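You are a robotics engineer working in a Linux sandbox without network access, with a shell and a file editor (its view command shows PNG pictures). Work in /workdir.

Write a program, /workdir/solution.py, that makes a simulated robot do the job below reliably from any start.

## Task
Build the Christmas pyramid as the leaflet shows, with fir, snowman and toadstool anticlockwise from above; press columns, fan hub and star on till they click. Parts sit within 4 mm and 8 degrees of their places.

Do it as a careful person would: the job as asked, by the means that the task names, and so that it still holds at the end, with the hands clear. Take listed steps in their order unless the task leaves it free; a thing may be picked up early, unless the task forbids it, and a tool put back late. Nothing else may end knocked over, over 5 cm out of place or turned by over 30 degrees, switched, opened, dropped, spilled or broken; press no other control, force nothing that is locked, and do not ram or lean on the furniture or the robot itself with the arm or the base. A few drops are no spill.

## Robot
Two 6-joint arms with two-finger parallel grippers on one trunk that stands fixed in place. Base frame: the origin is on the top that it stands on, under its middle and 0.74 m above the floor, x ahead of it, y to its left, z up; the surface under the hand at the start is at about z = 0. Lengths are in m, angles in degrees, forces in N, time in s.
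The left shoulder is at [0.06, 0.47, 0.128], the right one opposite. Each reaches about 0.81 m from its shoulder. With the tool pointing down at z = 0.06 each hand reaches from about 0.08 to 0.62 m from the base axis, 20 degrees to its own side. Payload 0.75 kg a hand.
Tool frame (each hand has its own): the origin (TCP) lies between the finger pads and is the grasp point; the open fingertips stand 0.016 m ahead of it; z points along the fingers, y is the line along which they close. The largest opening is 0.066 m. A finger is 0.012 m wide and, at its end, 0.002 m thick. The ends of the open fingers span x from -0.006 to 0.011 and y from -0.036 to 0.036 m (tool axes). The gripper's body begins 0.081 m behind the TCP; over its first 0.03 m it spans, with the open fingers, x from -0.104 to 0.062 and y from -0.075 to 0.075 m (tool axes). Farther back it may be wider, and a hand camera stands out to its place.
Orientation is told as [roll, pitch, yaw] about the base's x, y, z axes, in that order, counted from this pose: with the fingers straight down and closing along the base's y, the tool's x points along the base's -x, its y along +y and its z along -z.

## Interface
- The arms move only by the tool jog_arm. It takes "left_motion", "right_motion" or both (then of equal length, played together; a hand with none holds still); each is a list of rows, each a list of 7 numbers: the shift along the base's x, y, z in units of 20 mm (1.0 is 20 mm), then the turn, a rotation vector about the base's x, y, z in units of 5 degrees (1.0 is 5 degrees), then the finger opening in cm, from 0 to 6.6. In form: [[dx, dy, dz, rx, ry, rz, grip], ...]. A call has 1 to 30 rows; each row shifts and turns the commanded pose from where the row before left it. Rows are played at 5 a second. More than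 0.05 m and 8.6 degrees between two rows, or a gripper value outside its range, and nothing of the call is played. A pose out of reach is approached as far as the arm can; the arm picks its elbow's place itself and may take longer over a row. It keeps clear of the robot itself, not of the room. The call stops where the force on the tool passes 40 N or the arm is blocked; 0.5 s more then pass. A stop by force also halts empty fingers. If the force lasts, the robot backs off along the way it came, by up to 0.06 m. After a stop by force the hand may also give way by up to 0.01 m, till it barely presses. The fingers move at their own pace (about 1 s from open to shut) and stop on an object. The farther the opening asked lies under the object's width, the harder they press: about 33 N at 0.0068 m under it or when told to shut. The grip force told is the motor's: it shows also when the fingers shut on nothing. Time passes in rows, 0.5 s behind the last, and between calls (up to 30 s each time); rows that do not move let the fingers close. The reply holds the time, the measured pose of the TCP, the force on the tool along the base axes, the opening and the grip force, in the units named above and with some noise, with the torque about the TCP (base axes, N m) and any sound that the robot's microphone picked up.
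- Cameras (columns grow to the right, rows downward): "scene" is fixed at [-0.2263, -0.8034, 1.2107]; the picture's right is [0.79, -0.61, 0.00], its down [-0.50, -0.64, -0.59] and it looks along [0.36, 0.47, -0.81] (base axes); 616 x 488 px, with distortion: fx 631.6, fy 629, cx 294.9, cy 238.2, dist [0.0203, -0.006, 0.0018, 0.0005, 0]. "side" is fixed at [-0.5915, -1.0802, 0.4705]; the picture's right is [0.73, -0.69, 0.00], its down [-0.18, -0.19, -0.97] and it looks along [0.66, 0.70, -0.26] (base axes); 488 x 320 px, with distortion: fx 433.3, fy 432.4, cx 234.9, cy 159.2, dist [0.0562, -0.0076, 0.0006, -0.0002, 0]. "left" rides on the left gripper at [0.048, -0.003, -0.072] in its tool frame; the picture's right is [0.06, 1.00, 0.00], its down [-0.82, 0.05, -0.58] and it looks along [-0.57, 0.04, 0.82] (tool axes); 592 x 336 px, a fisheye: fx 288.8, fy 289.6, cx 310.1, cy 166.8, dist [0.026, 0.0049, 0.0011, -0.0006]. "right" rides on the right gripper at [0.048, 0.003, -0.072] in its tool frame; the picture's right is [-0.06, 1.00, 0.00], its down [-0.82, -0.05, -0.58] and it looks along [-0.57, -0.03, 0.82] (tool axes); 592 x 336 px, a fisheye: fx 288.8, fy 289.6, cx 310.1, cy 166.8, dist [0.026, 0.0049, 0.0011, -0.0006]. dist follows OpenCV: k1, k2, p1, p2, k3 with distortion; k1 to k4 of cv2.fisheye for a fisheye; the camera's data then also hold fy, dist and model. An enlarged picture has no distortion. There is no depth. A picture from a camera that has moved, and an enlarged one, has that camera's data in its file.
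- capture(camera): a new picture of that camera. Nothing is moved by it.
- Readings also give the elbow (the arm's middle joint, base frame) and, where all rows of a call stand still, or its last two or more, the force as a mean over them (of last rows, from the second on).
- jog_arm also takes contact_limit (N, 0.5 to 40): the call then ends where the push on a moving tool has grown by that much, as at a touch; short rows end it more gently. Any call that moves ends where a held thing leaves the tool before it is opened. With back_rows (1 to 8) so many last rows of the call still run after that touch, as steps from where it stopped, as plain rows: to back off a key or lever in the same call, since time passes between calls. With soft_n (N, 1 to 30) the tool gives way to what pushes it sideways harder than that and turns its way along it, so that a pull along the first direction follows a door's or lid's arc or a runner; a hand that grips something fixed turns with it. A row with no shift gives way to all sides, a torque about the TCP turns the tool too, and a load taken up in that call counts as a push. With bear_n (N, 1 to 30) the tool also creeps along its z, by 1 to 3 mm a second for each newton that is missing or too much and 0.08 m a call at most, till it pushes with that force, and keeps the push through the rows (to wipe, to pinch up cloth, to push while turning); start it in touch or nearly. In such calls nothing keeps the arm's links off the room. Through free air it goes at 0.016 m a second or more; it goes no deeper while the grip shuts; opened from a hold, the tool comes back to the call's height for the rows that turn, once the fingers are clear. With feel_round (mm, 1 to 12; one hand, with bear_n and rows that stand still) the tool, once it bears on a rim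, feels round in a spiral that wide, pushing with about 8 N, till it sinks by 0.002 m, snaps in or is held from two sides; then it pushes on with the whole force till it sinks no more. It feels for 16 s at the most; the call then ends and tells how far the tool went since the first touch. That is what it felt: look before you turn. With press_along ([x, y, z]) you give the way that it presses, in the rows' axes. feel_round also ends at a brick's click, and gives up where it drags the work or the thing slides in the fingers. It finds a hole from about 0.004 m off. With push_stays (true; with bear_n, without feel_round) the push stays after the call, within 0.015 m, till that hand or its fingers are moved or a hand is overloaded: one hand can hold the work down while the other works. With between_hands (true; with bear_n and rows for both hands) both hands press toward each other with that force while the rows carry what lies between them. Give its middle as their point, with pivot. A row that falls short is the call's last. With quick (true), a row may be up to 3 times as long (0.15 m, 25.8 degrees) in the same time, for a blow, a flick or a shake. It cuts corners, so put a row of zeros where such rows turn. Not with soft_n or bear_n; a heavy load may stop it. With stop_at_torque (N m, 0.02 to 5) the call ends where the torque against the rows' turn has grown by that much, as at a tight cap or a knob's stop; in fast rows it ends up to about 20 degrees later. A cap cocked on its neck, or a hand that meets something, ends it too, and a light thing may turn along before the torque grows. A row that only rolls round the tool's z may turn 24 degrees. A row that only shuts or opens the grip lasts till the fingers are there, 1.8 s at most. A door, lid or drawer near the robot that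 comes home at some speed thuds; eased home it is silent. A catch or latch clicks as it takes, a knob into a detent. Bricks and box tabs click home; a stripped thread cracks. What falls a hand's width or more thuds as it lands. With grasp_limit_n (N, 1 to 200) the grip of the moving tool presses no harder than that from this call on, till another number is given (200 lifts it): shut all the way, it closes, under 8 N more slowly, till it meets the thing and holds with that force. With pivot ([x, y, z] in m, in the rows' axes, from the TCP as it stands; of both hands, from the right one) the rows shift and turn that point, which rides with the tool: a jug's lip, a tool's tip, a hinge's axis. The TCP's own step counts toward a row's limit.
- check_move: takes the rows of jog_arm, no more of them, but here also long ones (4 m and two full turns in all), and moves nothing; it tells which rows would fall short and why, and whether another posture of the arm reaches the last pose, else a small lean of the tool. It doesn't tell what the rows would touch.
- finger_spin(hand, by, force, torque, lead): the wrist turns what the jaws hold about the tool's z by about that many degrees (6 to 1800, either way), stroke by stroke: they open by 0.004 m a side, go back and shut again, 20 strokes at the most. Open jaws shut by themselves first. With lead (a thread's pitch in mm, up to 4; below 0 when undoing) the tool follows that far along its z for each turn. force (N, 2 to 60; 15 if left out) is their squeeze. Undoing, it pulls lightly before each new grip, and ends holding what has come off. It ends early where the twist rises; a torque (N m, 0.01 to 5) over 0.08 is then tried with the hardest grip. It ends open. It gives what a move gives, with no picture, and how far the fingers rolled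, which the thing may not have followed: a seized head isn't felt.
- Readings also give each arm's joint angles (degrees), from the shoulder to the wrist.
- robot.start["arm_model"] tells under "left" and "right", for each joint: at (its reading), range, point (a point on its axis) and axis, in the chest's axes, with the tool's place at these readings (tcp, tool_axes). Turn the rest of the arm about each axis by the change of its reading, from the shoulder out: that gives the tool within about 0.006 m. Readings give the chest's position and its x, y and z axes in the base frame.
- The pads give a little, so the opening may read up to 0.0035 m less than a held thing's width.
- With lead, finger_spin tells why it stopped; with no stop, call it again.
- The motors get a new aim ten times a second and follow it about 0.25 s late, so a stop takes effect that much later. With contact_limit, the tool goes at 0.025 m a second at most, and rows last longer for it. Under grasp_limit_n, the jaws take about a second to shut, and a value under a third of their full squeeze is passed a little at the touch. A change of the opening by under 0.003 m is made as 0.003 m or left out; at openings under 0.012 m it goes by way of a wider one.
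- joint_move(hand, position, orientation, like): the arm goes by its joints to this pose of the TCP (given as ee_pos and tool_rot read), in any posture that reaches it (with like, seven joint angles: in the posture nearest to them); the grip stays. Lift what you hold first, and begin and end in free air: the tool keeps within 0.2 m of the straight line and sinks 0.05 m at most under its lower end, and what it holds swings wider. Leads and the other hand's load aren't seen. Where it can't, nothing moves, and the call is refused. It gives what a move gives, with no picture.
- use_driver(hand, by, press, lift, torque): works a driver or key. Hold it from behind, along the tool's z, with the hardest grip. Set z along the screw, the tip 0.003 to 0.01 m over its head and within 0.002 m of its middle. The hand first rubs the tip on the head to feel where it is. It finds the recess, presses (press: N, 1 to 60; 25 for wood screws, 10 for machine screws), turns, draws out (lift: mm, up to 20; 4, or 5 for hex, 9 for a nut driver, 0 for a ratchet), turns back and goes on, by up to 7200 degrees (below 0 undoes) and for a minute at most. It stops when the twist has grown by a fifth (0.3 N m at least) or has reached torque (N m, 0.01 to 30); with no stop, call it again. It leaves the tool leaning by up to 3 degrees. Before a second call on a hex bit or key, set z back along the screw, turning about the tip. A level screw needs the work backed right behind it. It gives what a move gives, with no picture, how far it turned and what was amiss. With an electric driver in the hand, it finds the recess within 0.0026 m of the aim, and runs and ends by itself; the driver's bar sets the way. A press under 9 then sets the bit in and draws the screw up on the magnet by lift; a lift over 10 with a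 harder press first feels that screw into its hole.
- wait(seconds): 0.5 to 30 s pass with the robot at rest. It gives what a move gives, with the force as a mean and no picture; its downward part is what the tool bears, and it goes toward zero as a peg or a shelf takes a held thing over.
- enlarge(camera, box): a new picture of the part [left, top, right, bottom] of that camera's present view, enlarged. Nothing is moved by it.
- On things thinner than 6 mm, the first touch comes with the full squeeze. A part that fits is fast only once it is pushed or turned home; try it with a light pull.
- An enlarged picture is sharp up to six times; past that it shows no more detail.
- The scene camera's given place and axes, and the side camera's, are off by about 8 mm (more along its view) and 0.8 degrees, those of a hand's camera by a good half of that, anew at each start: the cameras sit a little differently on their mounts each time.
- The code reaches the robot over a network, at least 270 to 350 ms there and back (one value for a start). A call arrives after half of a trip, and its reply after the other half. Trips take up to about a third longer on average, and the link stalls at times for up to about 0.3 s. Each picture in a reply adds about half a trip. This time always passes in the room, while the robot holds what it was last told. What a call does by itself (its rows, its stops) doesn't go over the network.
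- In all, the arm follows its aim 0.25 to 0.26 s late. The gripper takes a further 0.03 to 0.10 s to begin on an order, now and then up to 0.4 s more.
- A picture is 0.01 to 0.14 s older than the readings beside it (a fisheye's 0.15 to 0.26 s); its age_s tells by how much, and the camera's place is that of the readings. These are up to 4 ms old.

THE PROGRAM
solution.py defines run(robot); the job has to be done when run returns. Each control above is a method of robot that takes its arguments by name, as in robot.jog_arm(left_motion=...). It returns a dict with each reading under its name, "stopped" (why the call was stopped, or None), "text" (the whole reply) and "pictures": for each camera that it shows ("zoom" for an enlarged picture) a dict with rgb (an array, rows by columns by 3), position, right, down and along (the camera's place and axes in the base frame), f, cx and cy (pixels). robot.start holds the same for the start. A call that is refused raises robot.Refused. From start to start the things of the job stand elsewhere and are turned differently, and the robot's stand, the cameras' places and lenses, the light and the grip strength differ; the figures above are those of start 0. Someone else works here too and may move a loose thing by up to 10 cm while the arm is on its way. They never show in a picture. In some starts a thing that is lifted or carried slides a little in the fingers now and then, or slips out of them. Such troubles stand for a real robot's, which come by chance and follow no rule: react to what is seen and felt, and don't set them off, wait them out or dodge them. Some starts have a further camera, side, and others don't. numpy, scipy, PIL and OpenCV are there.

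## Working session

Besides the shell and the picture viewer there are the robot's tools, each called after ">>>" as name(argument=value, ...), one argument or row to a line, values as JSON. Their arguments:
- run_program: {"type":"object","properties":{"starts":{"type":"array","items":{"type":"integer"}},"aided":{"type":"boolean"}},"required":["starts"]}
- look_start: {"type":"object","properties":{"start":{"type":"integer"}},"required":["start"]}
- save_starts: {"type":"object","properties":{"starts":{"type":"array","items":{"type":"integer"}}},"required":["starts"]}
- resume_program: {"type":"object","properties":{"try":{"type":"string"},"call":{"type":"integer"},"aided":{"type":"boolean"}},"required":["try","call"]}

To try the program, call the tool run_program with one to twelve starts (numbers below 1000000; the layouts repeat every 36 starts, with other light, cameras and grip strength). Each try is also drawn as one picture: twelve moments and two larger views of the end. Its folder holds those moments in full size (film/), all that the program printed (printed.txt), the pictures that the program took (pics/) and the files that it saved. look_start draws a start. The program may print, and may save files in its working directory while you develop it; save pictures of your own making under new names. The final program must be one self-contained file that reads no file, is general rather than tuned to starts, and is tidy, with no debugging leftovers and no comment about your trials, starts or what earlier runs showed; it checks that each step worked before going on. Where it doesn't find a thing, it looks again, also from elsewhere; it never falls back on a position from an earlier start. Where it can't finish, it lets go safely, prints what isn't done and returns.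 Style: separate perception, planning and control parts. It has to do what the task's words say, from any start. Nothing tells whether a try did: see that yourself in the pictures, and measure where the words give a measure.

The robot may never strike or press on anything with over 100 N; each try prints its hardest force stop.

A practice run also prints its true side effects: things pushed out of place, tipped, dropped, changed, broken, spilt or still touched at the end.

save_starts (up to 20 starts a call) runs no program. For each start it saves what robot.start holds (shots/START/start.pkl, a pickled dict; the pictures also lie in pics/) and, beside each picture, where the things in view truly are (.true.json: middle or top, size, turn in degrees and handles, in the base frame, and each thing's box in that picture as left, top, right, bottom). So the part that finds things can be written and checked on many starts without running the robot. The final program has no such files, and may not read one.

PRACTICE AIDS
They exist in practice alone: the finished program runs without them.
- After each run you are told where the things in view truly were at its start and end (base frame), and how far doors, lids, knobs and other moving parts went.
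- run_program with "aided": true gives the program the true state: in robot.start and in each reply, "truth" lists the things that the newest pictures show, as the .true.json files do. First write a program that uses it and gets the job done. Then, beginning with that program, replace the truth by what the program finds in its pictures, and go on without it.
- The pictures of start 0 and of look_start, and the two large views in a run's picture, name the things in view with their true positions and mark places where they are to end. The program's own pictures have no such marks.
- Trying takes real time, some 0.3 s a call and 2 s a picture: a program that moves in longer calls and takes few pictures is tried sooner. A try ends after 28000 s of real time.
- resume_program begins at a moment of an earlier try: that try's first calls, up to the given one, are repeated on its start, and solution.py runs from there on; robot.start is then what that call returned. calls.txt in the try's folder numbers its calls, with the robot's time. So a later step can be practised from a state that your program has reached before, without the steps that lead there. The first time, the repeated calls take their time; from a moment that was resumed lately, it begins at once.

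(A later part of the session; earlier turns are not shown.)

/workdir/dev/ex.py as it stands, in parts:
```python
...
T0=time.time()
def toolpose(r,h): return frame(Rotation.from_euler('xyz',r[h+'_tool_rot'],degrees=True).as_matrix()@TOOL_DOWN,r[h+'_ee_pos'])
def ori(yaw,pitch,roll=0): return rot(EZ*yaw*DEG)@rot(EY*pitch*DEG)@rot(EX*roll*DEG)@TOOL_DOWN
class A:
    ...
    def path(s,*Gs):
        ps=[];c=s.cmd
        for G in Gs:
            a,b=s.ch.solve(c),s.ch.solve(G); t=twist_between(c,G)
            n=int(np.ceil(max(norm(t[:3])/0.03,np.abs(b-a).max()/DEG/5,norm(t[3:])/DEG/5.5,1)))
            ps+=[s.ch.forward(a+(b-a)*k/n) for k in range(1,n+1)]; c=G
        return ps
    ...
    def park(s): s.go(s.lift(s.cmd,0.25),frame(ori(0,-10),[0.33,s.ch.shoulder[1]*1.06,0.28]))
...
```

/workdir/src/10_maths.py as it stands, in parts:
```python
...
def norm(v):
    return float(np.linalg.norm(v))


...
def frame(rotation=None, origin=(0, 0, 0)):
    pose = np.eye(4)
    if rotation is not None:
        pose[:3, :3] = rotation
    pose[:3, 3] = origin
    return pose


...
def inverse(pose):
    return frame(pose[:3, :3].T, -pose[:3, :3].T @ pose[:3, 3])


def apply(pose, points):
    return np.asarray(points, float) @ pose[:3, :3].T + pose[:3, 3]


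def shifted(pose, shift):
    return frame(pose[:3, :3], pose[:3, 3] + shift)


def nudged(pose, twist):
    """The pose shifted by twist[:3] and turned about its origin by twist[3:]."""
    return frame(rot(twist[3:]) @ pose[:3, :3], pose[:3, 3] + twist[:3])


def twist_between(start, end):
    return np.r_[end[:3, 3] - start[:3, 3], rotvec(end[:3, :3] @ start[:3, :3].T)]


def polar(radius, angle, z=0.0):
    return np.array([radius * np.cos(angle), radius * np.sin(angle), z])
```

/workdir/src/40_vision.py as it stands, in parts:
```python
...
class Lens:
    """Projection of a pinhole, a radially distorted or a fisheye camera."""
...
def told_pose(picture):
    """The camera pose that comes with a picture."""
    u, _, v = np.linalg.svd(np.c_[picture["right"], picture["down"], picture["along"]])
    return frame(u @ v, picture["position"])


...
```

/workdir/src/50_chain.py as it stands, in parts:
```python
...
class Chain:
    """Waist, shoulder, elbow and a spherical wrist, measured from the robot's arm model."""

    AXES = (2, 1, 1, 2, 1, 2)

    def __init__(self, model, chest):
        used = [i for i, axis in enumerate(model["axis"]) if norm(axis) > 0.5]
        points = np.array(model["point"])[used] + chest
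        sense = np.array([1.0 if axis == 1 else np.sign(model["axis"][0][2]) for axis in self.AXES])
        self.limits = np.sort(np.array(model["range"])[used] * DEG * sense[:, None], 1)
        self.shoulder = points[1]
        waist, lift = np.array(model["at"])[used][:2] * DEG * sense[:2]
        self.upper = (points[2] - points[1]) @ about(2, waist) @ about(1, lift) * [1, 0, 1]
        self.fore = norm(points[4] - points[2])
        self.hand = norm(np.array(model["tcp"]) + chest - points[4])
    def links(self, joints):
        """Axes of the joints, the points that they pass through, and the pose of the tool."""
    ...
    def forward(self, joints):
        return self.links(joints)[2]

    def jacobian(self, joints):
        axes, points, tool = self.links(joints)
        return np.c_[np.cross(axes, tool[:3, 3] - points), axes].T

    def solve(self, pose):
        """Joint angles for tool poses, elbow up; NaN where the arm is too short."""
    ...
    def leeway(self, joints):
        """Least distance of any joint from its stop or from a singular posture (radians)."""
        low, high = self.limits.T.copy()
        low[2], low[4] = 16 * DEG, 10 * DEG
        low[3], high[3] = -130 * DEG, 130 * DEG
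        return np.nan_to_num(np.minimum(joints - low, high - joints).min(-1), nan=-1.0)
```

```bash
cd /workdir; cat >> src/50_chain.py <<'E'
    def give(self, joints):
        """How far each joint sags under the arm's weight, and how far friction makes it trail."""
        axes, points, tool = self.links(joints)

        def moment(weight_at):
            arm = weight_at - points
            return axes[:, 1] * arm[:, 0] - axes[:, 0] * arm[:, 1]

        load = moment(apply(tool, EZ * -0.138))
        load[1:2] += 0.56 * moment(points[2])[1:2]
        load[1:3] += 0.23 * moment(points[3])[1:3]
        sag = load * self.SOFTNESS
        return sag, self.PLAY + 0.49 * np.abs(sag)

E
python - <<'E'
import re
p='/workdir/src/50_chain.py'; s=open(p).read()
s=s.replace("""    AXES = (2, 1, 1, 2, 1, 2)
""","""    AXES = (2, 1, 1, 2, 1, 2)
    SOFTNESS = np.array([3.0, 1.72, 1.58, 5.6, 5.6, 5.6]) * DEG
    PLAY = np.array([0.27, 0.09, 0.13, 0.18, 0.18, 0.18]) * DEG
""").replace("nan=-1.0)\n\n\n    def give","nan=-1.0)\n\n    def give").replace("nan=-1.0)\n    def give","nan=-1.0)\n\n    def give")
open(p,'w').write(s)
E
tail -25 src/50_chain.py
cat > src/70_arm.py <<'E'

# ----------------------------------------------------------------------------
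# Control: one arm
# ----------------------------------------------------------------------------

class Setback(Exception):
    """A step did not go as planned; the job takes stock and tries again."""


class Arm:
    """An arm with its calibrated joints and camera, moved with allowance for sag and friction."""

    def __init__(self, robot, side):
        self.robot, self.side, self.reply = robot, side, robot.start
        self.chain = Chain(robot.start["arm_model"][side], np.array(robot.start["chest position"]))
        self.lens = Lens(robot.start["pictures"][side])
        self.offsets = np.zeros(6)
        self.mount = inverse(self.read_pose) @ told_pose(robot.start["pictures"][side])
        self.opening = self.gap
        self.aim = self.read_joints
        self.sense = np.zeros(6)

    def reading(self, name):
        return self.reply[f"{self.side}_{name}"]

    @property
    def read_pose(self):
        turn = Rotation.from_euler("xyz", self.reading("tool_rot"), degrees=True)
        return frame(turn.as_matrix() @ TOOL_DOWN, self.reading("ee_pos"))

    @property
    def read_joints(self):
        return self.chain.solve(self.read_pose)

    @property
    def joints(self):
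        return self.read_joints + self.offsets

    @property
    def tool(self):
        return self.chain.forward(self.joints)

    @property
    def gap(self):
        return self.reading("finger_gap")

    def play(self, aims, **options):
        """Send aims for the motors; False if the call was cut short."""
        rows, ends, last = [], [], self.aim
        for aim in aims:
            twist = twist_between(self.chain.forward(last), self.chain.forward(aim))
            parts = 1 + int(max(norm(twist[:3]) / 0.049, norm(twist[3:]) / DEG / 8.4))
            rows += [np.r_[twist[:3] / 0.02 / parts, twist[3:] / DEG / 5 / parts, self.opening * 100].tolist()] * parts
            ends += list(np.linspace(last, aim, parts + 1)[1:])
            last = aim
        for first in range(0, len(rows), 30):
            self.reply = self.robot.jog_arm(**{self.side + "_motion": rows[first:first + 30]}, **options)
            self.aim = ends[first:first + 30][-1]
            if self.reply["stopped"] or "out of reach" in self.reply["text"]:
                self.aim, self.sense = self.read_joints, np.zeros(6)
                return False
        return True

    def aims_for(self, path):
        """Aims that lead the joints along a path: ahead by the friction, above by the sag."""
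        place = self.joints
        sag, play = self.chain.give(place)
        trim = (self.aim + self.offsets - place + sag - self.sense * play) * np.abs(self.sense)
        aims = []
        for joints in path:
            step = joints - place
            turns = (step * self.sense <= 0) & (np.abs(step) > 0.02 * DEG)
            self.sense = np.where(turns, np.sign(step), self.sense)
            trim = np.where(turns, -0.1 * play * self.sense, trim)
            if turns[:3].any() and not aims:
                aims.append(place - self.offsets - sag + self.sense * play + trim)
            place = np.where(step * self.sense > 0, joints, place)
            trim *= np.exp(-np.abs(step).max() / (10 * DEG))
            sag, play = self.chain.give(place)
            aims.append(place - self.offsets - sag + self.sense * play + trim)
        return aims

    def follow(self, path, **options):
        return self.play(self.aims_for(path), **options)
E
cat > solution.py <<'E'
import sys; sys.path.insert(0,'/workdir/dev')
from ex import *
def run(robot):
    log=[]
    try: main(robot,log)
    finally: pickle.dump(log,open('log.pkl','wb'))
def main(robot,log):
    R=A(robot,'right',log,600); L=A(robot,'left',log,600)
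    L.park(); R.park()
    X=Arm(robot,'right'); ch=X.chain; G=frame(ori(0,0),[.36,-.47,.27]); X.reply=robot.joint_move(hand='right',position=G[:3,3].tolist(),orientation=[0,0,0]); X.aim=ch.solve(G)
    rng=np.random.default_rng(int(robot.start['left_ee_pos'][0]*1e4)); tip=np.array([0,0,.05])
    def line(G,n):
        T=X.tool; t=twist_between(T,G); return [ch.solve(nudged(T,t*(k+1)/n)) for k in range(n)]
    for it in range(32):
        if time.time()-T0>800: break
        az=rng.uniform(35,55); G=frame(ori(az+rng.uniform(-20,20),rng.uniform(-42,-28)),ch.shoulder*[1,1,0]+polar(rng.uniform(.5,.57),az*DEG,.2)); U=shifted(G,[0,0,.03]); mode=it%4
        if not(ch.leeway(ch.solve(U))>5*DEG): continue
        qs=np.linspace(X.joints,ch.solve(U),2+int(np.abs(X.joints-ch.solve(U)).max()/DEG/3))[1:]; X.follow(qs); e=dict(mode=mode,q=ch.solve(G),errs=[],down=[]); err=lambda G:rot(-EZ*az*DEG)@(apply(X.tool,tip)-apply(G,tip))
        e['arrive']=err(U); X.follow(line(G,8))
        for k in range(9):
            d=err(G); e['errs'].append(d)
            if norm(d[:2])<.35*MM and abs(d[2])<.6*MM or k==8: break
            if mode%2==0:
                ax,pt,T=ch.links(X.joints); J=np.cross(ax,apply(T,tip)-pt).T; q=X.joints+np.r_[np.linalg.solve(J[:,:3],apply(G,tip)-apply(T,tip)),0,0,0]
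            else: q=ch.solve(G)
            aims=X.aims_for([q])
            if mode>=2: aims=aims[:-1]+[aims[-1]+[0,0,0,0,0,2*DEG],aims[-1]]
            X.play(aims)
        e['rot']=twist_between(G,X.tool)[3:]/DEG
        T=X.tool
        for z,n in((3,2),(8,3)):
            X.follow(line(shifted(X.tool,[0,0,T[2,3]-z*MM-X.tool[2,3]]),n)); e['down'].append(err(shifted(G,[0,0,-z*MM])))
        T=X.tool; X.follow(line(shifted(T,[0,0,.005]),2)); e['up']=err(shifted(T,[0,0,.005]))
        log.append(e)
E
python - <<'E'
import sys; sys.path.insert(0,'/workdir/dev')
from ex import *
s0=pickle.load(open('/workdir/shots/0/start.pkl','rb')); ch=Chain(s0['arm_model']['right'],np.array([0,0,.128])); print(np.array(ch.give(np.array([0,36,42,-21,83,0])*DEG))/DEG)
E
```

```text
        return np.stack([waist, lift, bend, np.arctan2(rest[..., 1, 2], rest[..., 0, 2]),
                         np.arccos(np.clip(rest[..., 2, 2], -1, 1)),
                         np.arctan2(rest[..., 2, 1], -rest[..., 2, 0])], -1)

    def leeway(self, joints):
        """Least distance of any joint from its stop or from a singular posture (radians)."""
        low, high = self.limits.T.copy()
        low[2], low[4] = 16 * DEG, 10 * DEG
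        low[3], high[3] = -130 * DEG, 130 * DEG
        return np.nan_to_num(np.minimum(joints - low, high - joints).min(-1), nan=-1.0)

    def give(self, joints):
        """How far each joint sags under the arm's weight, and how far friction makes it trail."""
        axes, points, tool = self.links(joints)

        def moment(weight_at):
            arm = weight_at - points
            return axes[:, 1] * arm[:, 0] - axes[:, 0] * arm[:, 1]

        load = moment(apply(tool, EZ * -0.138))
        load[1:2] += 0.56 * moment(points[2])[1:2]
        load[1:3] += 0.23 * moment(points[3])[1:3]
        sag = load * self.SOFTNESS
        return sag, self.PLAY + 0.49 * np.abs(sag)

[[ 0.     1.345  0.601  0.12   0.11  -0.   ]
 [ 0.27   0.749  0.424  0.239  0.234  0.18 ]]
```

>>> run_program(
  starts=[0,3],
)

```text
start 0: the program ran to its end; ended at 644 s after 402 calls; force stops 0; side effects: none; picture: runs/012_start0/film.png
truly, at the start (base frame, m): round pyramid base middle [0.318, -0.042, 0.023], turned -90.0 degrees; spindle turntable middle [0.136, -0.144, 0.068], turned -100.0 degrees; little fir middle [0.082, -0.054, 0.028], turned 179.0 degrees; little snowman middle [0.164, -0.294, 0.026], turned -10.0 degrees; little toadstool middle [0.2, -0.526, 0.021], turned 90.0 degrees; thin taper middle [0.377, -0.455, 0.04], turned -94.0 degrees; thin taper middle [0.432, -0.459, 0.04], turned -94.0 degrees; thin taper middle [0.487, -0.462, 0.04], turned -94.0 degrees; three-armed yoke middle [0.374, -0.258, 0.006], turned -94.0 degrees; fan vane middle [0.237, 0.387, 0.008], turned -71.0 degrees; fan vane middle [0.427, 0.34, 0.03], turned 0.0 degrees; fan vane middle [0.123, 0.239, 0.008], turned 178.0 degrees; fan vane middle [0.429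, 0.236, 0.008], turned 69.0 degrees; fan vane middle [0.267, 0.268, 0.008], turned 153.0 degrees; fan vane middle [0.464, 0.425, 0.008], turned 10.0 degrees; turned column middle [0.38, -0.399, 0.078], turned -94.0 degrees
truly, at the end (base frame, m): round pyramid base middle [0.318, -0.042, 0.023], turned -90.0 degrees; spindle turntable middle [0.136, -0.144, 0.068], turned -100.0 degrees; little fir middle [0.082, -0.054, 0.028], turned 179.0 degrees; little snowman middle [0.164, -0.294, 0.026], turned -10.0 degrees; little toadstool middle [0.2, -0.526, 0.021], turned 90.0 degrees; thin taper middle [0.377, -0.455, 0.04], turned -94.0 degrees; thin taper middle [0.432, -0.459, 0.04], turned -94.0 degrees; thin taper middle [0.487, -0.462, 0.04], turned -94.0 degrees; three-armed yoke middle [0.374, -0.258, 0.006], turned -94.0 degrees; fan vane middle [0.237, 0.387, 0.008], turned -71.0 degrees; fan vane middle [0.427, 0.34, 0.03], turned 0.0 degrees; fan vane middle [0.123, 0.239, 0.008], turned 178.0 degrees; fan vane middle [0.429, 0.236, 0.008], turned 69.0 degrees; fan vane middle [0.267, 0.268, 0.008], turned 153.0 degrees; fan vane middle [0.464, 0.425, 0.008], turned 10.0 degrees; turned column middle [0.38, -0.399, 0.078], turned -94.0 degrees

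start 3: the program ran to its end; ended at 585 s after 359 calls; force stops 0; side effects: none; picture: runs/012_start3/film.png
truly, at the start (base frame, m): round pyramid base middle [0.346, 0.015, 0.023], turned -89.0 degrees; spindle turntable middle [0.118, -0.126, 0.068], turned -20.0 degrees; little fir middle [0.33, -0.229, 0.028], turned -27.0 degrees; little snowman middle [0.267, -0.147, 0.026], turned -151.0 degrees; little toadstool middle [0.307, -0.365, 0.021], turned 85.0 degrees; thin taper middle [0.383, -0.448, 0.04], turned -75.0 degrees; thin taper middle [0.436, -0.434, 0.04], turned -75.0 degrees; thin taper middle [0.49, -0.42, 0.04], turned -75.0 degrees; three-armed yoke middle [0.448, -0.198, 0.006], turned -86.0 degrees; fan vane middle [0.353, 0.39, 0.03], turned 180.0 degrees; fan vane middle [0.515, 0.356, 0.008], turned 17.0 degrees; fan vane middle [0.449, 0.492, 0.008], turned 11.0 degrees; fan vane middle [0.319, 0.277, 0.008], turned 63.0 degrees; fan vane middle [0.452, 0.224, 0.025], turned 29.0 degrees; fan vane middle [0.254, 0.408, 0.008], turned 52.0 degrees; turned column middle [0.369, -0.394, 0.078], turned -75.0 degrees
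truly, at the end (base frame, m): round pyramid base middle [0.346, 0.015, 0.023], turned -89.0 degrees; spindle turntable middle [0.118, -0.126, 0.068], turned -20.0 degrees; little fir middle [0.33, -0.229, 0.028], turned -27.0 degrees; little snowman middle [0.267, -0.147, 0.026], turned -151.0 degrees; little toadstool middle [0.307, -0.365, 0.021], turned 85.0 degrees; thin taper middle [0.383, -0.448, 0.04], turned -75.0 degrees; thin taper middle [0.436, -0.434, 0.04], turned -75.0 degrees; thin taper middle [0.49, -0.42, 0.04], turned -75.0 degrees; three-armed yoke middle [0.448, -0.198, 0.006], turned -86.0 degrees; fan vane middle [0.353, 0.39, 0.03], turned 180.0 degrees; fan vane middle [0.515, 0.356, 0.008], turned 17.0 degrees; fan vane middle [0.449, 0.492, 0.008], turned 11.0 degrees; fan vane middle [0.319, 0.277, 0.008], turned 63.0 degrees; fan vane middle [0.452, 0.224, 0.025], turned 29.0 degrees; fan vane middle [0.254, 0.408, 0.008], turned 52.0 degrees; turned column middle [0.369, -0.394, 0.078], turned -75.0 degrees
```

```bash
cd /workdir/dev; python - <<E
from eng import *
D=[]
for s in (0,3): D+=pickle.load(open(f'/workdir/runs/012_start{s}/log.pkl','rb'))
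rms=lambda a:np.sqrt(np.mean(np.square(a),0))
for m in range(4):
    R=[e for e in D if e['mode']==m]
    print('mode',m,len(R),'iters',[len(e['errs'])-1 for e in R])
    for k,f in dict(arrive=lambda e:e['arrive'],first=lambda e:e['errs'][0],last=lambda e:e['errs'][-1],d3=lambda e:e['down'][0],d8=lambda e:e['down'][1],up=lambda e:e['up'],rot=lambda e:e['rot']/1e3).items():
        a=np.array([f(e) for e in R])*1e3; print('  ',k,'mean',a.mean(0).round(2),'sd',a.std(0).round(2))
    for e in R[:3]: print('     ',' | '.join(' '.join('%.1f'%x for x in d*1e3) for d in e['errs']))
print(np.round(np.array([e['q'] for e in D[:8]])/DEG))
E
```

```text
mode 0 16 iters [8, 8, 8, 2, 8, 8, 8, 8, 1, 7, 3, 8, 2, 8, 8, 1]
   arrive mean [-1.36  0.12 -1.51] sd [0.8  1.08 1.42]
   first mean [-0.73 -0.02 -0.04] sd [1.1  1.08 1.75]
   last mean [-0.55  0.11 -0.61] sd [1.34 0.48 2.76]
   d3 mean [-1.72  0.03 -1.87] sd [1.5  0.91 2.07]
   d8 mean [-1.68 -0.1  -0.48] sd [1.77 1.21 2.61]
   up mean [-1.85 -0.56 -2.72] sd [1.01 0.79 1.4 ]
   rot mean [ 0.04 -0.19  0.  ] sd [0.31 0.28 0.17]
      -1.2 0.6 -1.4 | -0.5 -0.1 -3.5 | 0.9 -0.3 1.6 | 0.6 -0.1 1.3 | 0.4 0.3 1.3 | -1.1 -0.2 -0.0 | -1.0 -0.6 -0.4 | 0.2 -0.5 0.6 | -0.4 -0.5 -1.3
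      0.9 1.1 2.3 | 0.6 -1.0 -1.6 | -0.2 -0.0 -2.4 | -0.6 1.4 0.3 | -0.6 0.4 0.7 | -0.7 0.5 -0.4 | -0.4 0.5 -0.5 | 1.0 0.3 0.8 | -0.1 -0.7 -1.4
      0.3 -0.0 -1.1 | -0.6 -0.5 -1.2 | -0.9 -0.1 -1.0 | -0.6 1.1 -0.2 | 0.3 -0.6 0.0 | -2.3 -0.5 -2.1 | -2.0 0.4 -1.4 | -1.3 1.8 -0.1 | 0.1 0.4 -0.3
mode 1 16 iters [8, 5, 8, 8, 8, 8, 8, 8, 8, 8, 6, 8, 8, 7, 7, 8]
   arrive mean [-1.36  0.16 -1.09] sd [1.36 0.93 1.31]
   first mean [-0.52 -0.13 -0.42] sd [1.45 1.15 2.79]
   last mean [-0.59 -0.1  -1.33] sd [1.31 0.59 2.41]
   d3 mean [-0.71 -0.33 -1.95] sd [1.6  0.88 3.35]
   d8 mean [-0.71 -0.24 -0.77] sd [1.55 0.83 2.62]
   up mean [-1.87 -0.39 -2.8 ] sd [0.82 0.56 0.97]
   rot mean [-0.1  -0.   -0.01] sd [0.33 0.27 0.26]
      2.7 0.4 3.9 | 0.3 -0.4 0.3 | -0.3 0.1 -1.6 | -0.5 -0.3 0.7 | 1.2 0.5 0.9 | -0.3 -0.4 0.3 | -0.2 -0.3 0.4 | 1.2 -0.4 0.9 | -0.2 0.1 -1.0
      0.7 -0.4 1.2 | -0.1 0.1 -0.8 | -1.7 -1.5 -2.1 | 0.9 0.8 -0.4 | 1.1 1.5 0.5 | 0.3 -0.0 0.2
      1.0 -2.0 0.4 | -0.4 0.1 -1.4 | -0.9 0.2 -1.5 | 0.3 0.7 -0.6 | 0.5 0.3 1.1 | 0.6 -2.4 1.9 | -1.1 -0.7 -2.3 | -1.3 0.5 -2.9 | 0.9 0.5 0.8
mode 2 16 iters [8, 4, 8, 8, 4, 8, 8, 8, 8, 4, 8, 8, 0, 1, 8, 2]
   arrive mean [-1.44  0.32 -1.05] sd [1.33 1.3  2.1 ]
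   first mean [-0.46  0.21  0.01] sd [0.92 1.06 1.54]
   last mean [-0.54  0.07 -0.09] sd [1.12 0.67 1.12]
   d3 mean [-1.96 -0.26 -1.66] sd [1.28 0.79 1.82]
   d8 mean [-2.27 -0.15 -0.27] sd [1.37 0.75 0.95]
   up mean [-2.   -0.39 -2.94] sd [0.69 0.84 1.28]
   rot mean [ 0.34 -0.06 -0.32] sd [0.17 0.16 0.2 ]
      0.4 -0.5 0.6 | 0.1 -0.4 -1.0 | -0.1 -0.1 -1.2 | 0.4 -0.2 -0.5 | -0.4 -0.9 -0.4 | 0.9 -0.3 0.6 | -0.2 0.6 -1.3 | -0.9 0.2 -0.7 | 0.2 -0.4 -0.2
      0.9 -0.7 -0.3 | -0.1 0.2 -1.6 | 0.5 1.0 1.1 | -0.3 1.1 0.1 | -0.1 -0.0 -0.3
      0.1 0.4 0.3 | -0.5 0.9 -3.0 | -0.4 0.8 -1.6 | 0.2 0.5 -0.0 | -1.1 -0.9 -0.9 | 0.4 -0.1 0.2 | -1.7 0.8 -2.5 | -1.8 0.2 -1.3 | 0.4 -0.1 0.4
mode 3 16 iters [8, 8, 8, 8, 8, 8, 8, 8, 8, 8, 8, 8, 8, 8, 8, 3]
   arrive mean [-1.64  0.05 -1.49] sd [1.37 1.05 1.52]
   first mean [-0.53 -0.05 -0.28] sd [1.07 1.08 2.17]
   last mean [-0.07 -0.1  -0.28] sd [1.55 0.78 1.83]
   d3 mean [-0.89 -0.13 -1.9 ] sd [1.23 0.92 2.57]
   d8 mean [-0.89 -0.23 -0.2 ] sd [1.21 1.03 1.78]
   up mean [-1.96 -0.25 -3.16] sd [0.73 0.92 1.29]
   rot mean [ 0.09 -0.05 -0.16] sd [0.26 0.27 0.28]
      0.9 -0.9 1.6 | 0.5 -1.4 -1.5 | -1.2 -1.3 -1.9 | 0.7 0.7 1.5 | -1.6 0.6 -2.1 | 1.1 0.4 -0.5 | 0.5 0.2 -0.1 | -0.2 -0.6 0.5 | 0.6 -0.2 0.8
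      0.7 -0.8 -0.4 | 0.7 1.3 -1.8 | -0.9 -0.2 -0.3 | 1.5 -0.0 1.7 | -0.9 -0.1 -2.0 | -1.6 -2.1 -2.5 | 2.2 -0.0 2.0 | -0.9 -0.3 -1.2 | 1.1 1.3 1.0
      -0.5 -0.0 0.8 | -1.3 -1.2 -4.0 | 0.9 0.9 -0.1 | 0.4 -0.4 2.0 | -0.4 0.6 0.1 | -0.2 -1.6 -0.4 | 0.1 -0.7 -1.3 | -1.0 0.2 -0.2 | 0.5 -0.2 0.3
[[ 53.  17.  79.  -3.  50.   5.]
 [ 46.  13.  86. -21.  47.  34.]
 [ 45.  11.  90.  -5.  39.   8.]
 [ 44.   8.  93.  17.  42. -27.]
 [ 49.  12.  87. -18.  45.  29.]
 [ 43.   6.  97.  -9.  38.  14.]
 [ 49.  14.  83.  13.  54. -25.]
 [ 49.  16.  80.  -9.  54.  17.]]
```

```bash
cd /workdir/dev; python - <<E
from eng import *
s0=pickle.load(open('/workdir/shots/0/start.pkl','rb')); CH={h:Chain(s0['arm_model'][h],np.array([0,0,.128])) for h in('left','right')}
Ls={s:pickle.load(open(f'/workdir/runs/011_start{s}/log.pkl','rb')) for s in (0,3,5)}
D=[e for s in Ls for e in Ls[s]]
for e in D:
    ch=CH[e['h']]; e['tau']=-ch.jacobian(e['q']).T@np.r_[e['f'],e['m']]; e['d']=e['c']-e['q']+ch.give(e['q'])[0]
G=[e for e in D if e['name']=='lag' and e['i'] not in(5,6)]
T=np.array([e['tau'] for e in G]); Dd=np.array([e['d'] for e in G])
Kp=(T*Dd).sum(0)/(Dd*Dd).sum(0); print('Kp',Kp,(T*T).sum(0)/(T*Dd).sum(0),[np.corrcoef(T[:,j],Dd[:,j])[0,1].round(2) for j in range(6)])
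Kp=(T*T).sum(0)/(T*Dd).sum(0)
for s in Ls:
    R=[e for e in Ls[s] if e['name']=='ramp']; ch=CH['right']
    for e in R:
        e['aim']=e['q']+e['tau']/Kp-ch.give(e['q'])[0]; e['tw']=twist_between(ch.forward(e['c']),ch.forward(e['aim'])); e['P']=ch.forward(e['c'])
    print(s,np.array([(e['aim']-e['c'])[2]/DEG for e in R]).round(1))
    tw=np.array([e['tw'] for e in R]); print(tw.std(0)*[1e3,1e3,1e3,57,57,57])
    y=np.array([(e['aim']-e['c'])[2]/DEG for e in R])
    for step in (.5,1,2):
        X=np.array([np.round(e['P'][:3,3]*1e3/step)*step-e['P'][:3,3]*1e3 for e in R]); print(step,[np.corrcoef(X[:,i],y)[0,1].round(2) for i in range(3)])
    print('auto',np.corrcoef(y[1:],y[:-1])[0,1])
E
```

```text
Kp [ 52.477 -35.668 253.867  34.149 244.012  11.439] [137.374 -87.259 327.661  85.418 441.684  21.222] [np.float64(0.66), np.float64(-0.7), np.float64(0.88), np.float64(0.65), np.float64(0.74), np.float64(0.74)]
0 [ 0.8  0.7 -0.3  0.6 -0.9 -0.9 -2.7 -1.5 -1.1  0.1 -0.2  0.1  0.2 -0.5 -1.3  0.5  0.2  0.  -1.5 -0.7 -1.4 -0.9 -0.2 -1.3 -1.3 -1.1  0.4  1.   0.1  0.  -2.  -0.9 -1.1
 -0.8 -2.5 -2.3 -2.4 -1.3 -0.4  0.3 -0.9  0.4  0.3 -0.5  0.  -0.5 -0.3 -0.6  0.4 -0.4 -2.6 -0.7 -0.4 -2.2 -0.6 -0.2 -0.2 -0.1 -0.4  0.1 -1.9 -1.2 -0.1  0.1 -2.2 -0.
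 -0.  -1.3 -2.2 -1.3 -0.2 -1.7]
[1.622 1.724 6.08  0.455 0.286 0.198]
0.5 [np.float64(-0.15), np.float64(0.09), np.float64(0.1)]
1 [np.float64(-0.2), np.float64(-0.18), np.float64(-0.03)]
2 [np.float64(-0.05), np.float64(-0.07), np.float64(-0.04)]
auto 0.2997454898644474
3 [-1.1 -2.4 -1.   0.3 -0.7 -0.3 -0.4  0.6 -1.  -1.4 -0.5 -2.4  0.2 -1.6  0.  -0.3 -0.1 -2.9 -1.4 -1.2 -2.1  0.  -0.1 -0.2 -1.2 -0.5 -0.1 -0.2 -0.6 -2.3 -1.4  0.2 -0.7
 -0.6 -0.5 -0.2 -1.4 -2.  -0.7 -1.7 -1.  -0.9 -0.7  0.2 -1.  -1.8 -2.3 -1.4 -1.4 -2.   0.5  0.3 -1.3 -0.6 -0.6 -0.6 -0.9 -0.5  0.  -1.8 -0.1 -1.3 -1.4  0.2 -2.2 -0.6
 -0.8 -0.1 -0.5 -1.6 -2.4 -1.4]
[1.517 1.641 5.843 0.434 0.28  0.2  ]
0.5 [np.float64(-0.2), np.float64(-0.11), np.float64(-0.06)]
1 [np.float64(-0.03), np.float64(-0.04), np.float64(0.02)]
2 [np.float64(0.08), np.float64(0.04), np.float64(0.05)]
auto 0.01510202663513941
5 [ 1.2  1.3 -0.7 -0.9 -1.4 -1.6 -1.5 -1.9 -1.5 -1.6 -0.9 -1.1 -1.1 -1.9 -1.  -1.2  0.2 -0.3 -1.9 -0.5 -1.9 -2.  -2.5 -2.2 -1.  -1.4 -0.  -1.2 -0.4  0.5 -1.2 -0.3 -1.8
 -0.5  0.  -0.4 -0.4  0.4 -0.3 -1.   0.3  0.2 -1.8 -2.7 -1.1 -0.5 -0.8 -0.8  0.6  0.4  0.5 -0.5 -1.5 -2.5 -1.7 -0.9 -0.7 -1.2 -2.2 -1.9 -1.3 -0.1  0.1 -1.2 -1.  -0.6
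 -0.7 -0.5 -0.9 -2.6 -2.1  0. ]
[1.225 1.951 6.524 0.497 0.325 0.171]
0.5 [np.float64(0.05), np.float64(0.1), np.float64(0.08)]
1 [np.float64(0.05), np.float64(0.07), np.float64(-0.02)]
2 [np.float64(-0.08), np.float64(-0.19), np.float64(0.02)]
auto 0.44548741904008465
```

```bash
cd /workdir; cat > solution.py <<'E'
import sys; sys.path.insert(0,'/workdir/dev')
from ex import *
def run(robot):
    log=[]
    try: main(robot,log)
    finally: pickle.dump(log,open('log.pkl','wb'))
def main(robot,log):
    ch=Chain(robot.start['arm_model']['right'],np.array([0,0,.128])); P=[.59,-.47,.21]; P=(ch.shoulder*[1,1,0]+polar(.53,-10*DEG,.21)).round(3).tolist()
    G=frame(ori(-10,0),P); q0=ch.solve(G)
    def rec(name,r): log.append((name,ch.solve(toolpose(r,'right'))-q0,r['right_ft_force'],r['right_moment'],r['right_joint angles'],r['time_s']))
    jm=lambda:robot.joint_move(hand='right',position=P,orientation=[0,0,-10])
    jog=lambda *rows,**k:robot.jog_arm(right_motion=[list(map(float,r))+[6.6] for r in rows],**k)
    Z=np.zeros(6); e=np.eye(6)
    tests=dict(jm=jm,still=lambda:jog(Z),wait=lambda:robot.wait(seconds=.5),still5=lambda:jog(*[Z]*5),tiny=lambda:jog(e[1]*.0005),small=lambda:jog(e[1]*.01),
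      backy=lambda:jog(e[1]*.15,-e[1]*.15),roll=lambda:jog(e[5]*.5,-e[5]*.5),rollstill=lambda:jog(e[5]*.5,-e[5]*.5,Z,Z,Z),roll1=lambda:jog(e[5]*.05),limit=lambda:jog(e[1]*.01,contact_limit=39),quick=lambda:jog(e[1]*.01,quick=True))
    for name,f in tests.items():
        jm()
        for k in range(10): rec(name,f())
E
```

```text
(no output)
```

>>> run_program(
  starts=[0],
)

```text
start 0: the program ran to its end; ended at 162 s after 132 calls; force stops 0; side effects: none; picture: runs/013_start0/film.png
truly, at the start (base frame, m): round pyramid base middle [0.318, -0.042, 0.023], turned -90.0 degrees; spindle turntable middle [0.136, -0.144, 0.068], turned -100.0 degrees; little fir middle [0.082, -0.054, 0.028], turned 179.0 degrees; little snowman middle [0.164, -0.294, 0.026], turned -10.0 degrees; little toadstool middle [0.2, -0.526, 0.021], turned 90.0 degrees; thin taper middle [0.377, -0.455, 0.04], turned -94.0 degrees; thin taper middle [0.432, -0.459, 0.04], turned -94.0 degrees; thin taper middle [0.487, -0.462, 0.04], turned -94.0 degrees; three-armed yoke middle [0.374, -0.258, 0.006], turned -94.0 degrees; fan vane middle [0.237, 0.387, 0.008], turned -71.0 degrees; fan vane middle [0.427, 0.34, 0.03], turned 0.0 degrees; fan vane middle [0.123, 0.239, 0.008], turned 178.0 degrees; fan vane middle [0.429, 0.236, 0.008], turned 69.0 degrees; fan vane middle [0.267, 0.268, 0.008], turned 153.0 degrees; fan vane middle [0.464, 0.425, 0.008], turned 10.0 degrees; turned column middle [0.38, -0.399, 0.078], turned -94.0 degrees
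truly, at the end (base frame, m): round pyramid base middle [0.318, -0.042, 0.023], turned -90.0 degrees; spindle turntable middle [0.136, -0.144, 0.068], turned -100.0 degrees; little fir middle [0.082, -0.054, 0.028], turned 179.0 degrees; little snowman middle [0.164, -0.294, 0.026], turned -10.0 degrees; little toadstool middle [0.2, -0.526, 0.021], turned 90.0 degrees; thin taper middle [0.377, -0.455, 0.04], turned -94.0 degrees; thin taper middle [0.432, -0.459, 0.04], turned -94.0 degrees; thin taper middle [0.487, -0.462, 0.04], turned -94.0 degrees; three-armed yoke middle [0.374, -0.258, 0.006], turned -94.0 degrees; fan vane middle [0.237, 0.387, 0.008], turned -71.0 degrees; fan vane middle [0.427, 0.34, 0.03], turned 0.0 degrees; fan vane middle [0.123, 0.239, 0.008], turned 178.0 degrees; fan vane middle [0.429, 0.236, 0.008], turned 69.0 degrees; fan vane middle [0.267, 0.268, 0.008], turned 153.0 degrees; fan vane middle [0.464, 0.425, 0.008], turned 10.0 degrees; turned column middle [0.38, -0.399, 0.078], turned -94.0 degrees
```

```bash
cd /workdir/dev; python - <<E
from eng import *
L=pickle.load(open(f'/workdir/runs/013_start0/log.pkl','rb'))
for n in dict.fromkeys(e[0] for e in L):
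    R=[e for e in L if e[0]==n]; print(n,'dt',round(R[-1][5]-R[-2][5],1))
    for j in (0,1,2,3,4): print('   q%d'%j,' '.join('%6.2f'%(e[1][j]/DEG) for e in R))
    print('   fx',' '.join('%6.1f'%e[2][0] for e in R)); print('   fy',' '.join('%6.1f'%e[2][1] for e in R))
E
```

```text
jm dt 1.0
   q0   0.11   0.10   0.10   0.09   0.08   0.08   0.07   0.08   0.08   0.07
   q1   0.81   0.82   0.89   0.90   0.97   0.97   0.98   0.82   0.82   0.83
   q2   0.41   0.39   0.27   0.25   0.10   0.11   0.08   0.41   0.41   0.39
   q3   0.11   0.11   0.11   0.11   0.11   0.11   0.11   0.11   0.11   0.11
   q4   0.18   0.19   0.25   0.26   0.32   0.32   0.33   0.17   0.17   0.18
   fx  -14.7  -13.8  -13.4  -11.1  -11.9  -10.6  -10.7  -10.0   -9.9   -9.3
   fy    3.2    2.7    2.3    2.5    2.6    2.7    2.8    1.9    2.0    2.4
still dt 1.1
   q0   0.02   0.01   0.01   0.00   0.00  -0.01  -0.01  -0.01  -0.03  -0.03
   q1   0.89   0.90   0.90   0.95   0.95   0.94   0.94   0.92   1.05   1.05
   q2   0.31   0.29   0.29   0.21   0.21   0.25   0.25   0.31   0.09   0.09
   q3   0.21   0.21   0.21   0.21   0.21   0.21   0.21   0.21   0.21   0.21
   q4   0.20   0.21   0.21   0.24   0.24   0.21   0.21   0.17   0.26   0.26
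   fx   -8.6   -7.8   -7.2   -7.3   -6.5   -6.4   -5.9   -5.8   -6.1   -5.7
   fy    1.5    2.1    1.4    1.4    1.8    1.4    1.4    1.4    1.5    1.9
wait dt 1.4
   q0  -0.04  -0.04  -0.05  -0.05  -0.05  -0.05  -0.05  -0.05  -0.05  -0.05
   q1   1.01   1.01   1.00   0.98   1.05   1.03   1.03   1.01   0.99   0.99
   q2   0.19   0.19   0.23   0.30   0.15   0.22   0.22   0.28   0.34   0.34
   q3   0.21   0.21   0.21   0.21   0.21   0.21   0.21   0.21   0.21   0.21
   q4   0.19   0.19   0.16   0.13   0.19   0.15   0.15   0.11   0.07   0.07
   fx   -4.8   -4.7   -4.6   -3.5   -3.8   -3.5   -3.5   -3.2   -2.6   -3.6
   fy    0.5    0.6    0.6    1.3    1.8    2.1    0.7    0.8    1.1    0.9
still5 dt 1.8
   q0  -0.07  -0.07  -0.07  -0.06  -0.06  -0.05  -0.05  -0.07  -0.07  -0.03
   q1   0.96   1.04   0.95   1.12   1.04   1.00   0.94   0.98   0.98   0.95
   q2   0.44   0.53   0.71   0.43   0.61   0.69   0.81   0.71   0.71   0.79
   q3   0.21   0.00   0.00   0.00   0.00   0.00   0.00   0.00   0.00  -0.10
   q4   0.00  -0.17  -0.26  -0.05  -0.15  -0.20  -0.25  -0.19  -0.19  -0.24
   fx   -3.5    8.9    8.1    6.6    5.1    5.8    5.3    3.6    5.0    3.7
   fy    1.2   -2.7   -1.8   -1.2   -1.7   -0.9   -0.5   -0.2    0.1   -1.0
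tiny dt 1.0
   q0  -0.03  -0.03  -0.03  -0.03  -0.03  -0.03  -0.03  -0.02  -0.02  -0.02
   q1   1.17   1.17   1.17   1.11   1.11   1.11   1.11   1.10   1.10   1.10
   q2   0.38   0.38   0.38   0.50   0.50   0.50   0.50   0.52   0.52   0.52
   q3  -0.10  -0.10  -0.11  -0.11  -0.11  -0.11  -0.11  -0.11  -0.11  -0.11
   q4   0.05   0.05   0.05  -0.01  -0.01  -0.01  -0.01  -0.02  -0.02  -0.02
   fx    2.5    2.9    2.6    3.2    2.1    1.9    1.9    1.6    3.0    1.9
   fy   -0.4   -0.6   -1.3    0.1   -1.0   -1.0   -0.8    0.6    0.1   -1.2
small dt 1.0
   q0  -0.02  -0.02  -0.02  -0.01   0.01   0.02   0.02   0.02   0.03   0.04
   q1   1.10   1.10   1.08   1.04   0.88   0.87   0.85   0.85   0.86   0.85
   q2   0.52   0.52   0.62   0.70   1.09   1.11   1.17   1.17   1.13   1.15
   q3  -0.11  -0.11  -0.11  -0.11  -0.11  -0.11  -0.11  -0.11  -0.11  -0.10
   q4  -0.02  -0.02  -0.19  -0.24  -0.47  -0.48  -0.52  -0.52  -0.49  -0.50
   fx    3.0    2.1   10.4    9.3    9.8    7.6    8.3   -3.3   -2.0   -2.5
   fy   -0.5   -0.1   -2.5   -1.6   -2.0   -2.5   -2.5    0.7    0.5    0.6
backy dt 1.3
   q0   0.05   0.02   0.01   0.05   0.04   0.05   0.07   0.06   0.03   0.03
   q1   1.00   0.88   0.92   0.90   0.79   0.91   0.99   1.06   1.06   0.84
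   q2   0.95   1.08   1.00   0.77   0.86   0.67   0.91   0.77   1.24   1.83
   q3  -0.10  -0.11  -0.11  -0.10  -0.11  -0.11  -0.10  -0.10  -0.11  -0.10
   q4  -0.25  -0.25  -0.32  -0.07  -0.25  -0.28  -0.39  -0.33  -0.60  -0.87
   fx    6.6   -3.2    4.1  -12.9    4.7    7.4    7.5   -2.6    9.5    2.0
   fy   -1.9    0.2   -1.3    2.8   -1.3   -1.5   -0.7    0.6   -1.8    0.1
roll dt 1.3
   q0   0.04   0.05   0.02   0.05   0.01  -0.00   0.01   0.03   0.02   0.02
   q1   0.75   0.90   0.75   0.90   1.57   1.47   1.56   1.29   1.08   1.15
   q2   1.90   0.84   1.26   0.33   0.18   0.55   0.08   1.75   1.36   2.00
   q3  -0.11  -0.01  -0.22  -0.01  -0.12  -0.01  -0.02  -0.01  -0.02  -0.02
   q4  -0.85  -0.04  -0.62   0.17  -0.05  -0.12   0.16  -0.84  -0.23  -0.65
   fx    3.7    0.4    9.8   -6.7   12.7   -0.1    7.7   11.7   -0.5   -1.3
   fy   -0.4   -0.2   -1.3    0.7   -2.0   -0.4   -1.2   -1.6    0.5    0.3
rollstill dt 1.9
   q0   0.01   0.00  -0.02   0.02  -0.00  -0.01  -0.02  -0.01  -0.01   0.01
   q1   1.02   0.93   1.06   1.11   1.02   1.09   0.91   1.11   1.15   1.08
   q2   0.15   0.90   0.33   0.46   0.62   0.48   1.19   0.67  -0.10   1.38
   q3  -0.01  -0.12  -0.01  -0.01  -0.12  -0.01  -0.22  -0.22  -0.22  -0.22
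   q4   0.44  -0.33   0.11  -0.07   0.06   0.13  -0.60   0.12   0.45  -0.66
   fx  -15.3    8.9    3.0    3.0   -2.1   -2.0    5.4   -9.6  -14.1   13.6
   fy    1.8   -1.6   -0.7   -1.3   -0.4    0.1   -0.9    1.5    2.6   -2.7
roll1 dt 1.0
   q0  -0.02  -0.03   0.02  -0.01   0.01  -0.02  -0.01  -0.02  -0.00  -0.02
   q1   1.00   1.05   1.09   1.08   1.02   1.02   1.01   1.04   1.05   1.11
   q2   1.21   1.07   0.77   0.77   0.87   0.87   0.89   0.81   0.77   0.66
   q3  -0.11  -0.11  -0.12  -0.13  -0.13  -0.03  -0.05  -0.05  -0.06   0.04
   q4  -0.21  -0.13   0.24  -0.16  -0.19  -0.19  -0.20  -0.15  -0.12  -0.07
   fx   -9.9   -8.4  -11.7   -0.6   -1.1   -0.5   -2.0   -2.0   -1.7   -0.8
   fy    1.4    1.9    2.0   -0.3    1.1    0.6    0.2    0.4    0.2    0.1
limit dt 1.1
   q0  -0.03  -0.03  -0.03  -0.04  -0.00  -0.00   0.01   0.00   0.01   0.00
   q1   1.01   0.99   0.97   1.08   1.24   1.22   1.21   1.12   1.11   0.89
   q2   0.80   0.86   0.82   0.24   0.31   0.37   0.39   0.57   0.59   0.81
   q3  -0.01  -0.01  -0.01  -0.00   0.00   0.00   0.00   0.00   0.00   0.00
   q4  -0.21  -0.25  -0.09   0.27   0.05   0.01   0.00  -0.09  -0.10  -0.10
   fx    6.8    7.4  -11.8  -13.2    9.8   10.2    8.3    6.9    5.9    2.2
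   fy   -2.1   -2.2    1.8    2.7   -2.6   -1.8   -1.8   -1.5   -0.5   -1.7
quick dt 0.9
   q0  -0.01  -0.01  -0.01   0.00   0.01   0.02   0.01  -0.01   0.00   0.00
   q1   1.13   1.13   1.13   0.93   0.99   0.89   1.10   1.06   1.03   1.03
   q2   0.36   0.36   0.36   0.65   0.41   0.41   0.20   0.97   1.05   1.05
   q3  -0.00  -0.00  -0.00   0.00   0.00   0.00   0.00  -0.00   0.00   0.00
   q4   0.01   0.01   0.01   0.11   0.21   0.20   0.09  -0.33  -0.38  -0.38
   fx   -2.1   -1.5   -1.6  -11.6   -3.6  -14.2    6.5   11.9   11.0   10.6
   fy    0.6    0.5   -0.1    1.7    0.6    2.0   -1.5   -1.8   -2.3   -2.0
```

```bash
cd /workdir; cat > solution.py <<'E'
import sys; sys.path.insert(0,'/workdir/dev')
from ex import *
def run(robot):
    log=[]
    try: main(robot,log)
    finally: pickle.dump(log,open('log.pkl','wb'))
def main(robot,log):
    X=Arm(robot,'right'); ch=X.chain; tip=np.array([0,0,.03]); which=0 if robot.start['right_ee_pos'][1]<-.40 else 1
    G=frame(ori(0,0),[.36,-.47,.27]); X.reply=robot.joint_move(hand='right',position=G[:3,3].tolist(),orientation=[0,0,0]); X.aim=ch.solve(G)
    G=[frame(ori(0,-35),[.59,-.47,.2]),frame(ori(15,-15),[.53,-.47,.19])][which]
    def aims(A,B,n,s=None):
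        qs=[ch.solve(nudged(A,twist_between(A,B)*k/n)) for k in range(n+1)]
        if s is None: s=np.sign(qs[-1]-qs[0])*(np.abs(qs[-1]-qs[0])>.1*DEG)
        return [q-ch.give(q)[0]+s*ch.give(q)[1] for q in qs]
    qs=np.linspace(X.joints,ch.solve(G),12)[1:]; X.follow(qs)
    for name,off,n,tail in [('v2',[0,0,.012],2,0),('v4',[0,0,.012],4,0),('v12',[0,0,.012],12,0),('long',[0,0,.03],5,0),('slant',[0,.008,.012],4,0),('slant12',[0,.008,.012],12,0),('rad',[-.012,0,.012],4,0),('out',[.012,0,.012],4,0)]:
        U=shifted(G,off)
        for k in range(10):
            X.play(aims(G,U,2)+aims(U,G,n)); log.append((name,apply(X.tool,tip)-apply(G,tip),X.joints-ch.solve(G),ch.solve(G)-ch.solve(U)))
    for k in range(10):
        X.play(aims(G,shifted(G,[0,0,.03]),3)+aims(shifted(G,[0,0,.03]),shifted(G,[0,0,.012]),4)); 
        for z in (8,4,0):
            H=shifted(G,[0,0,z*MM]); X.play(aims(shifted(H,[0,0,.004]),H,2)[1:]); log.append(('stage%d'%z,apply(X.tool,tip)-apply(H,tip),X.joints-ch.solve(H),np.zeros(6)))
E
```

```text
(no output)
```

>>> run_program(
  starts=[0,3],
)

```text
start 0: the program ran to its end; ended at 293 s after 122 calls; force stops 0; side effects: none; picture: runs/014_start0/film.png
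truly, at the start (base frame, m): round pyramid base middle [0.318, -0.042, 0.023], turned -90.0 degrees; spindle turntable middle [0.136, -0.144, 0.068], turned -100.0 degrees; little fir middle [0.082, -0.054, 0.028], turned 179.0 degrees; little snowman middle [0.164, -0.294, 0.026], turned -10.0 degrees; little toadstool middle [0.2, -0.526, 0.021], turned 90.0 degrees; thin taper middle [0.377, -0.455, 0.04], turned -94.0 degrees; thin taper middle [0.432, -0.459, 0.04], turned -94.0 degrees; thin taper middle [0.487, -0.462, 0.04], turned -94.0 degrees; three-armed yoke middle [0.374, -0.258, 0.006], turned -94.0 degrees; fan vane middle [0.237, 0.387, 0.008], turned -71.0 degrees; fan vane middle [0.427, 0.34, 0.03], turned 0.0 degrees; fan vane middle [0.123, 0.239, 0.008], turned 178.0 degrees; fan vane middle [0.429, 0.236, 0.008], turned 69.0 degrees; fan vane middle [0.267, 0.268, 0.008], turned 153.0 degrees; fan vane middle [0.464, 0.425, 0.008], turned 10.0 degrees; turned column middle [0.38, -0.399, 0.078], turned -94.0 degrees
truly, at the end (base frame, m): round pyramid base middle [0.318, -0.042, 0.023], turned -90.0 degrees; spindle turntable middle [0.136, -0.144, 0.068], turned -100.0 degrees; little fir middle [0.082, -0.054, 0.028], turned 179.0 degrees; little snowman middle [0.164, -0.294, 0.026], turned -10.0 degrees; little toadstool middle [0.2, -0.526, 0.021], turned 90.0 degrees; thin taper middle [0.377, -0.455, 0.04], turned -94.0 degrees; thin taper middle [0.432, -0.459, 0.04], turned -94.0 degrees; thin taper middle [0.487, -0.462, 0.04], turned -94.0 degrees; three-armed yoke middle [0.374, -0.258, 0.006], turned -94.0 degrees; fan vane middle [0.237, 0.387, 0.008], turned -71.0 degrees; fan vane middle [0.427, 0.34, 0.03], turned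 0.0 degrees; fan vane middle [0.123, 0.239, 0.008], turned 178.0 degrees; fan vane middle [0.429, 0.236, 0.008], turned 69.0 degrees; fan vane middle [0.267, 0.268, 0.008], turned 153.0 degrees; fan vane middle [0.464, 0.425, 0.008], turned 10.0 degrees; turned column middle [0.38, -0.399, 0.078], turned -94.0 degrees

start 3: the program ran to its end; ended at 294 s after 122 calls; force stops 0; side effects: none; picture: runs/014_start3/film.png
truly, at the start (base frame, m): round pyramid base middle [0.346, 0.015, 0.023], turned -89.0 degrees; spindle turntable middle [0.118, -0.126, 0.068], turned -20.0 degrees; little fir middle [0.33, -0.229, 0.028], turned -27.0 degrees; little snowman middle [0.267, -0.147, 0.026], turned -151.0 degrees; little toadstool middle [0.307, -0.365, 0.021], turned 85.0 degrees; thin taper middle [0.383, -0.448, 0.04], turned -75.0 degrees; thin taper middle [0.436, -0.434, 0.04], turned -75.0 degrees; thin taper middle [0.49, -0.42, 0.04], turned -75.0 degrees; three-armed yoke middle [0.448, -0.198, 0.006], turned -86.0 degrees; fan vane middle [0.353, 0.39, 0.03], turned 180.0 degrees; fan vane middle [0.515, 0.356, 0.008], turned 17.0 degrees; fan vane middle [0.449, 0.492, 0.008], turned 11.0 degrees; fan vane middle [0.319, 0.277, 0.008], turned 63.0 degrees; fan vane middle [0.452, 0.224, 0.025], turned 29.0 degrees; fan vane middle [0.254, 0.408, 0.008], turned 52.0 degrees; turned column middle [0.369, -0.394, 0.078], turned -75.0 degrees
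truly, at the end (base frame, m): round pyramid base middle [0.346, 0.015, 0.023], turned -89.0 degrees; spindle turntable middle [0.118, -0.126, 0.068], turned -20.0 degrees; little fir middle [0.33, -0.229, 0.028], turned -27.0 degrees; little snowman middle [0.267, -0.147, 0.026], turned -151.0 degrees; little toadstool middle [0.307, -0.365, 0.021], turned 85.0 degrees; thin taper middle [0.383, -0.448, 0.04], turned -75.0 degrees; thin taper middle [0.436, -0.434, 0.04], turned -75.0 degrees; thin taper middle [0.49, -0.42, 0.04], turned -75.0 degrees; three-armed yoke middle [0.448, -0.198, 0.006], turned -86.0 degrees; fan vane middle [0.353, 0.39, 0.03], turned 180.0 degrees; fan vane middle [0.515, 0.356, 0.008], turned 17.0 degrees; fan vane middle [0.449, 0.492, 0.008], turned 11.0 degrees; fan vane middle [0.319, 0.277, 0.008], turned 63.0 degrees; fan vane middle [0.452, 0.224, 0.025], turned 29.0 degrees; fan vane middle [0.254, 0.408, 0.008], turned 52.0 degrees; turned column middle [0.369, -0.394, 0.078], turned -75.0 degrees
```

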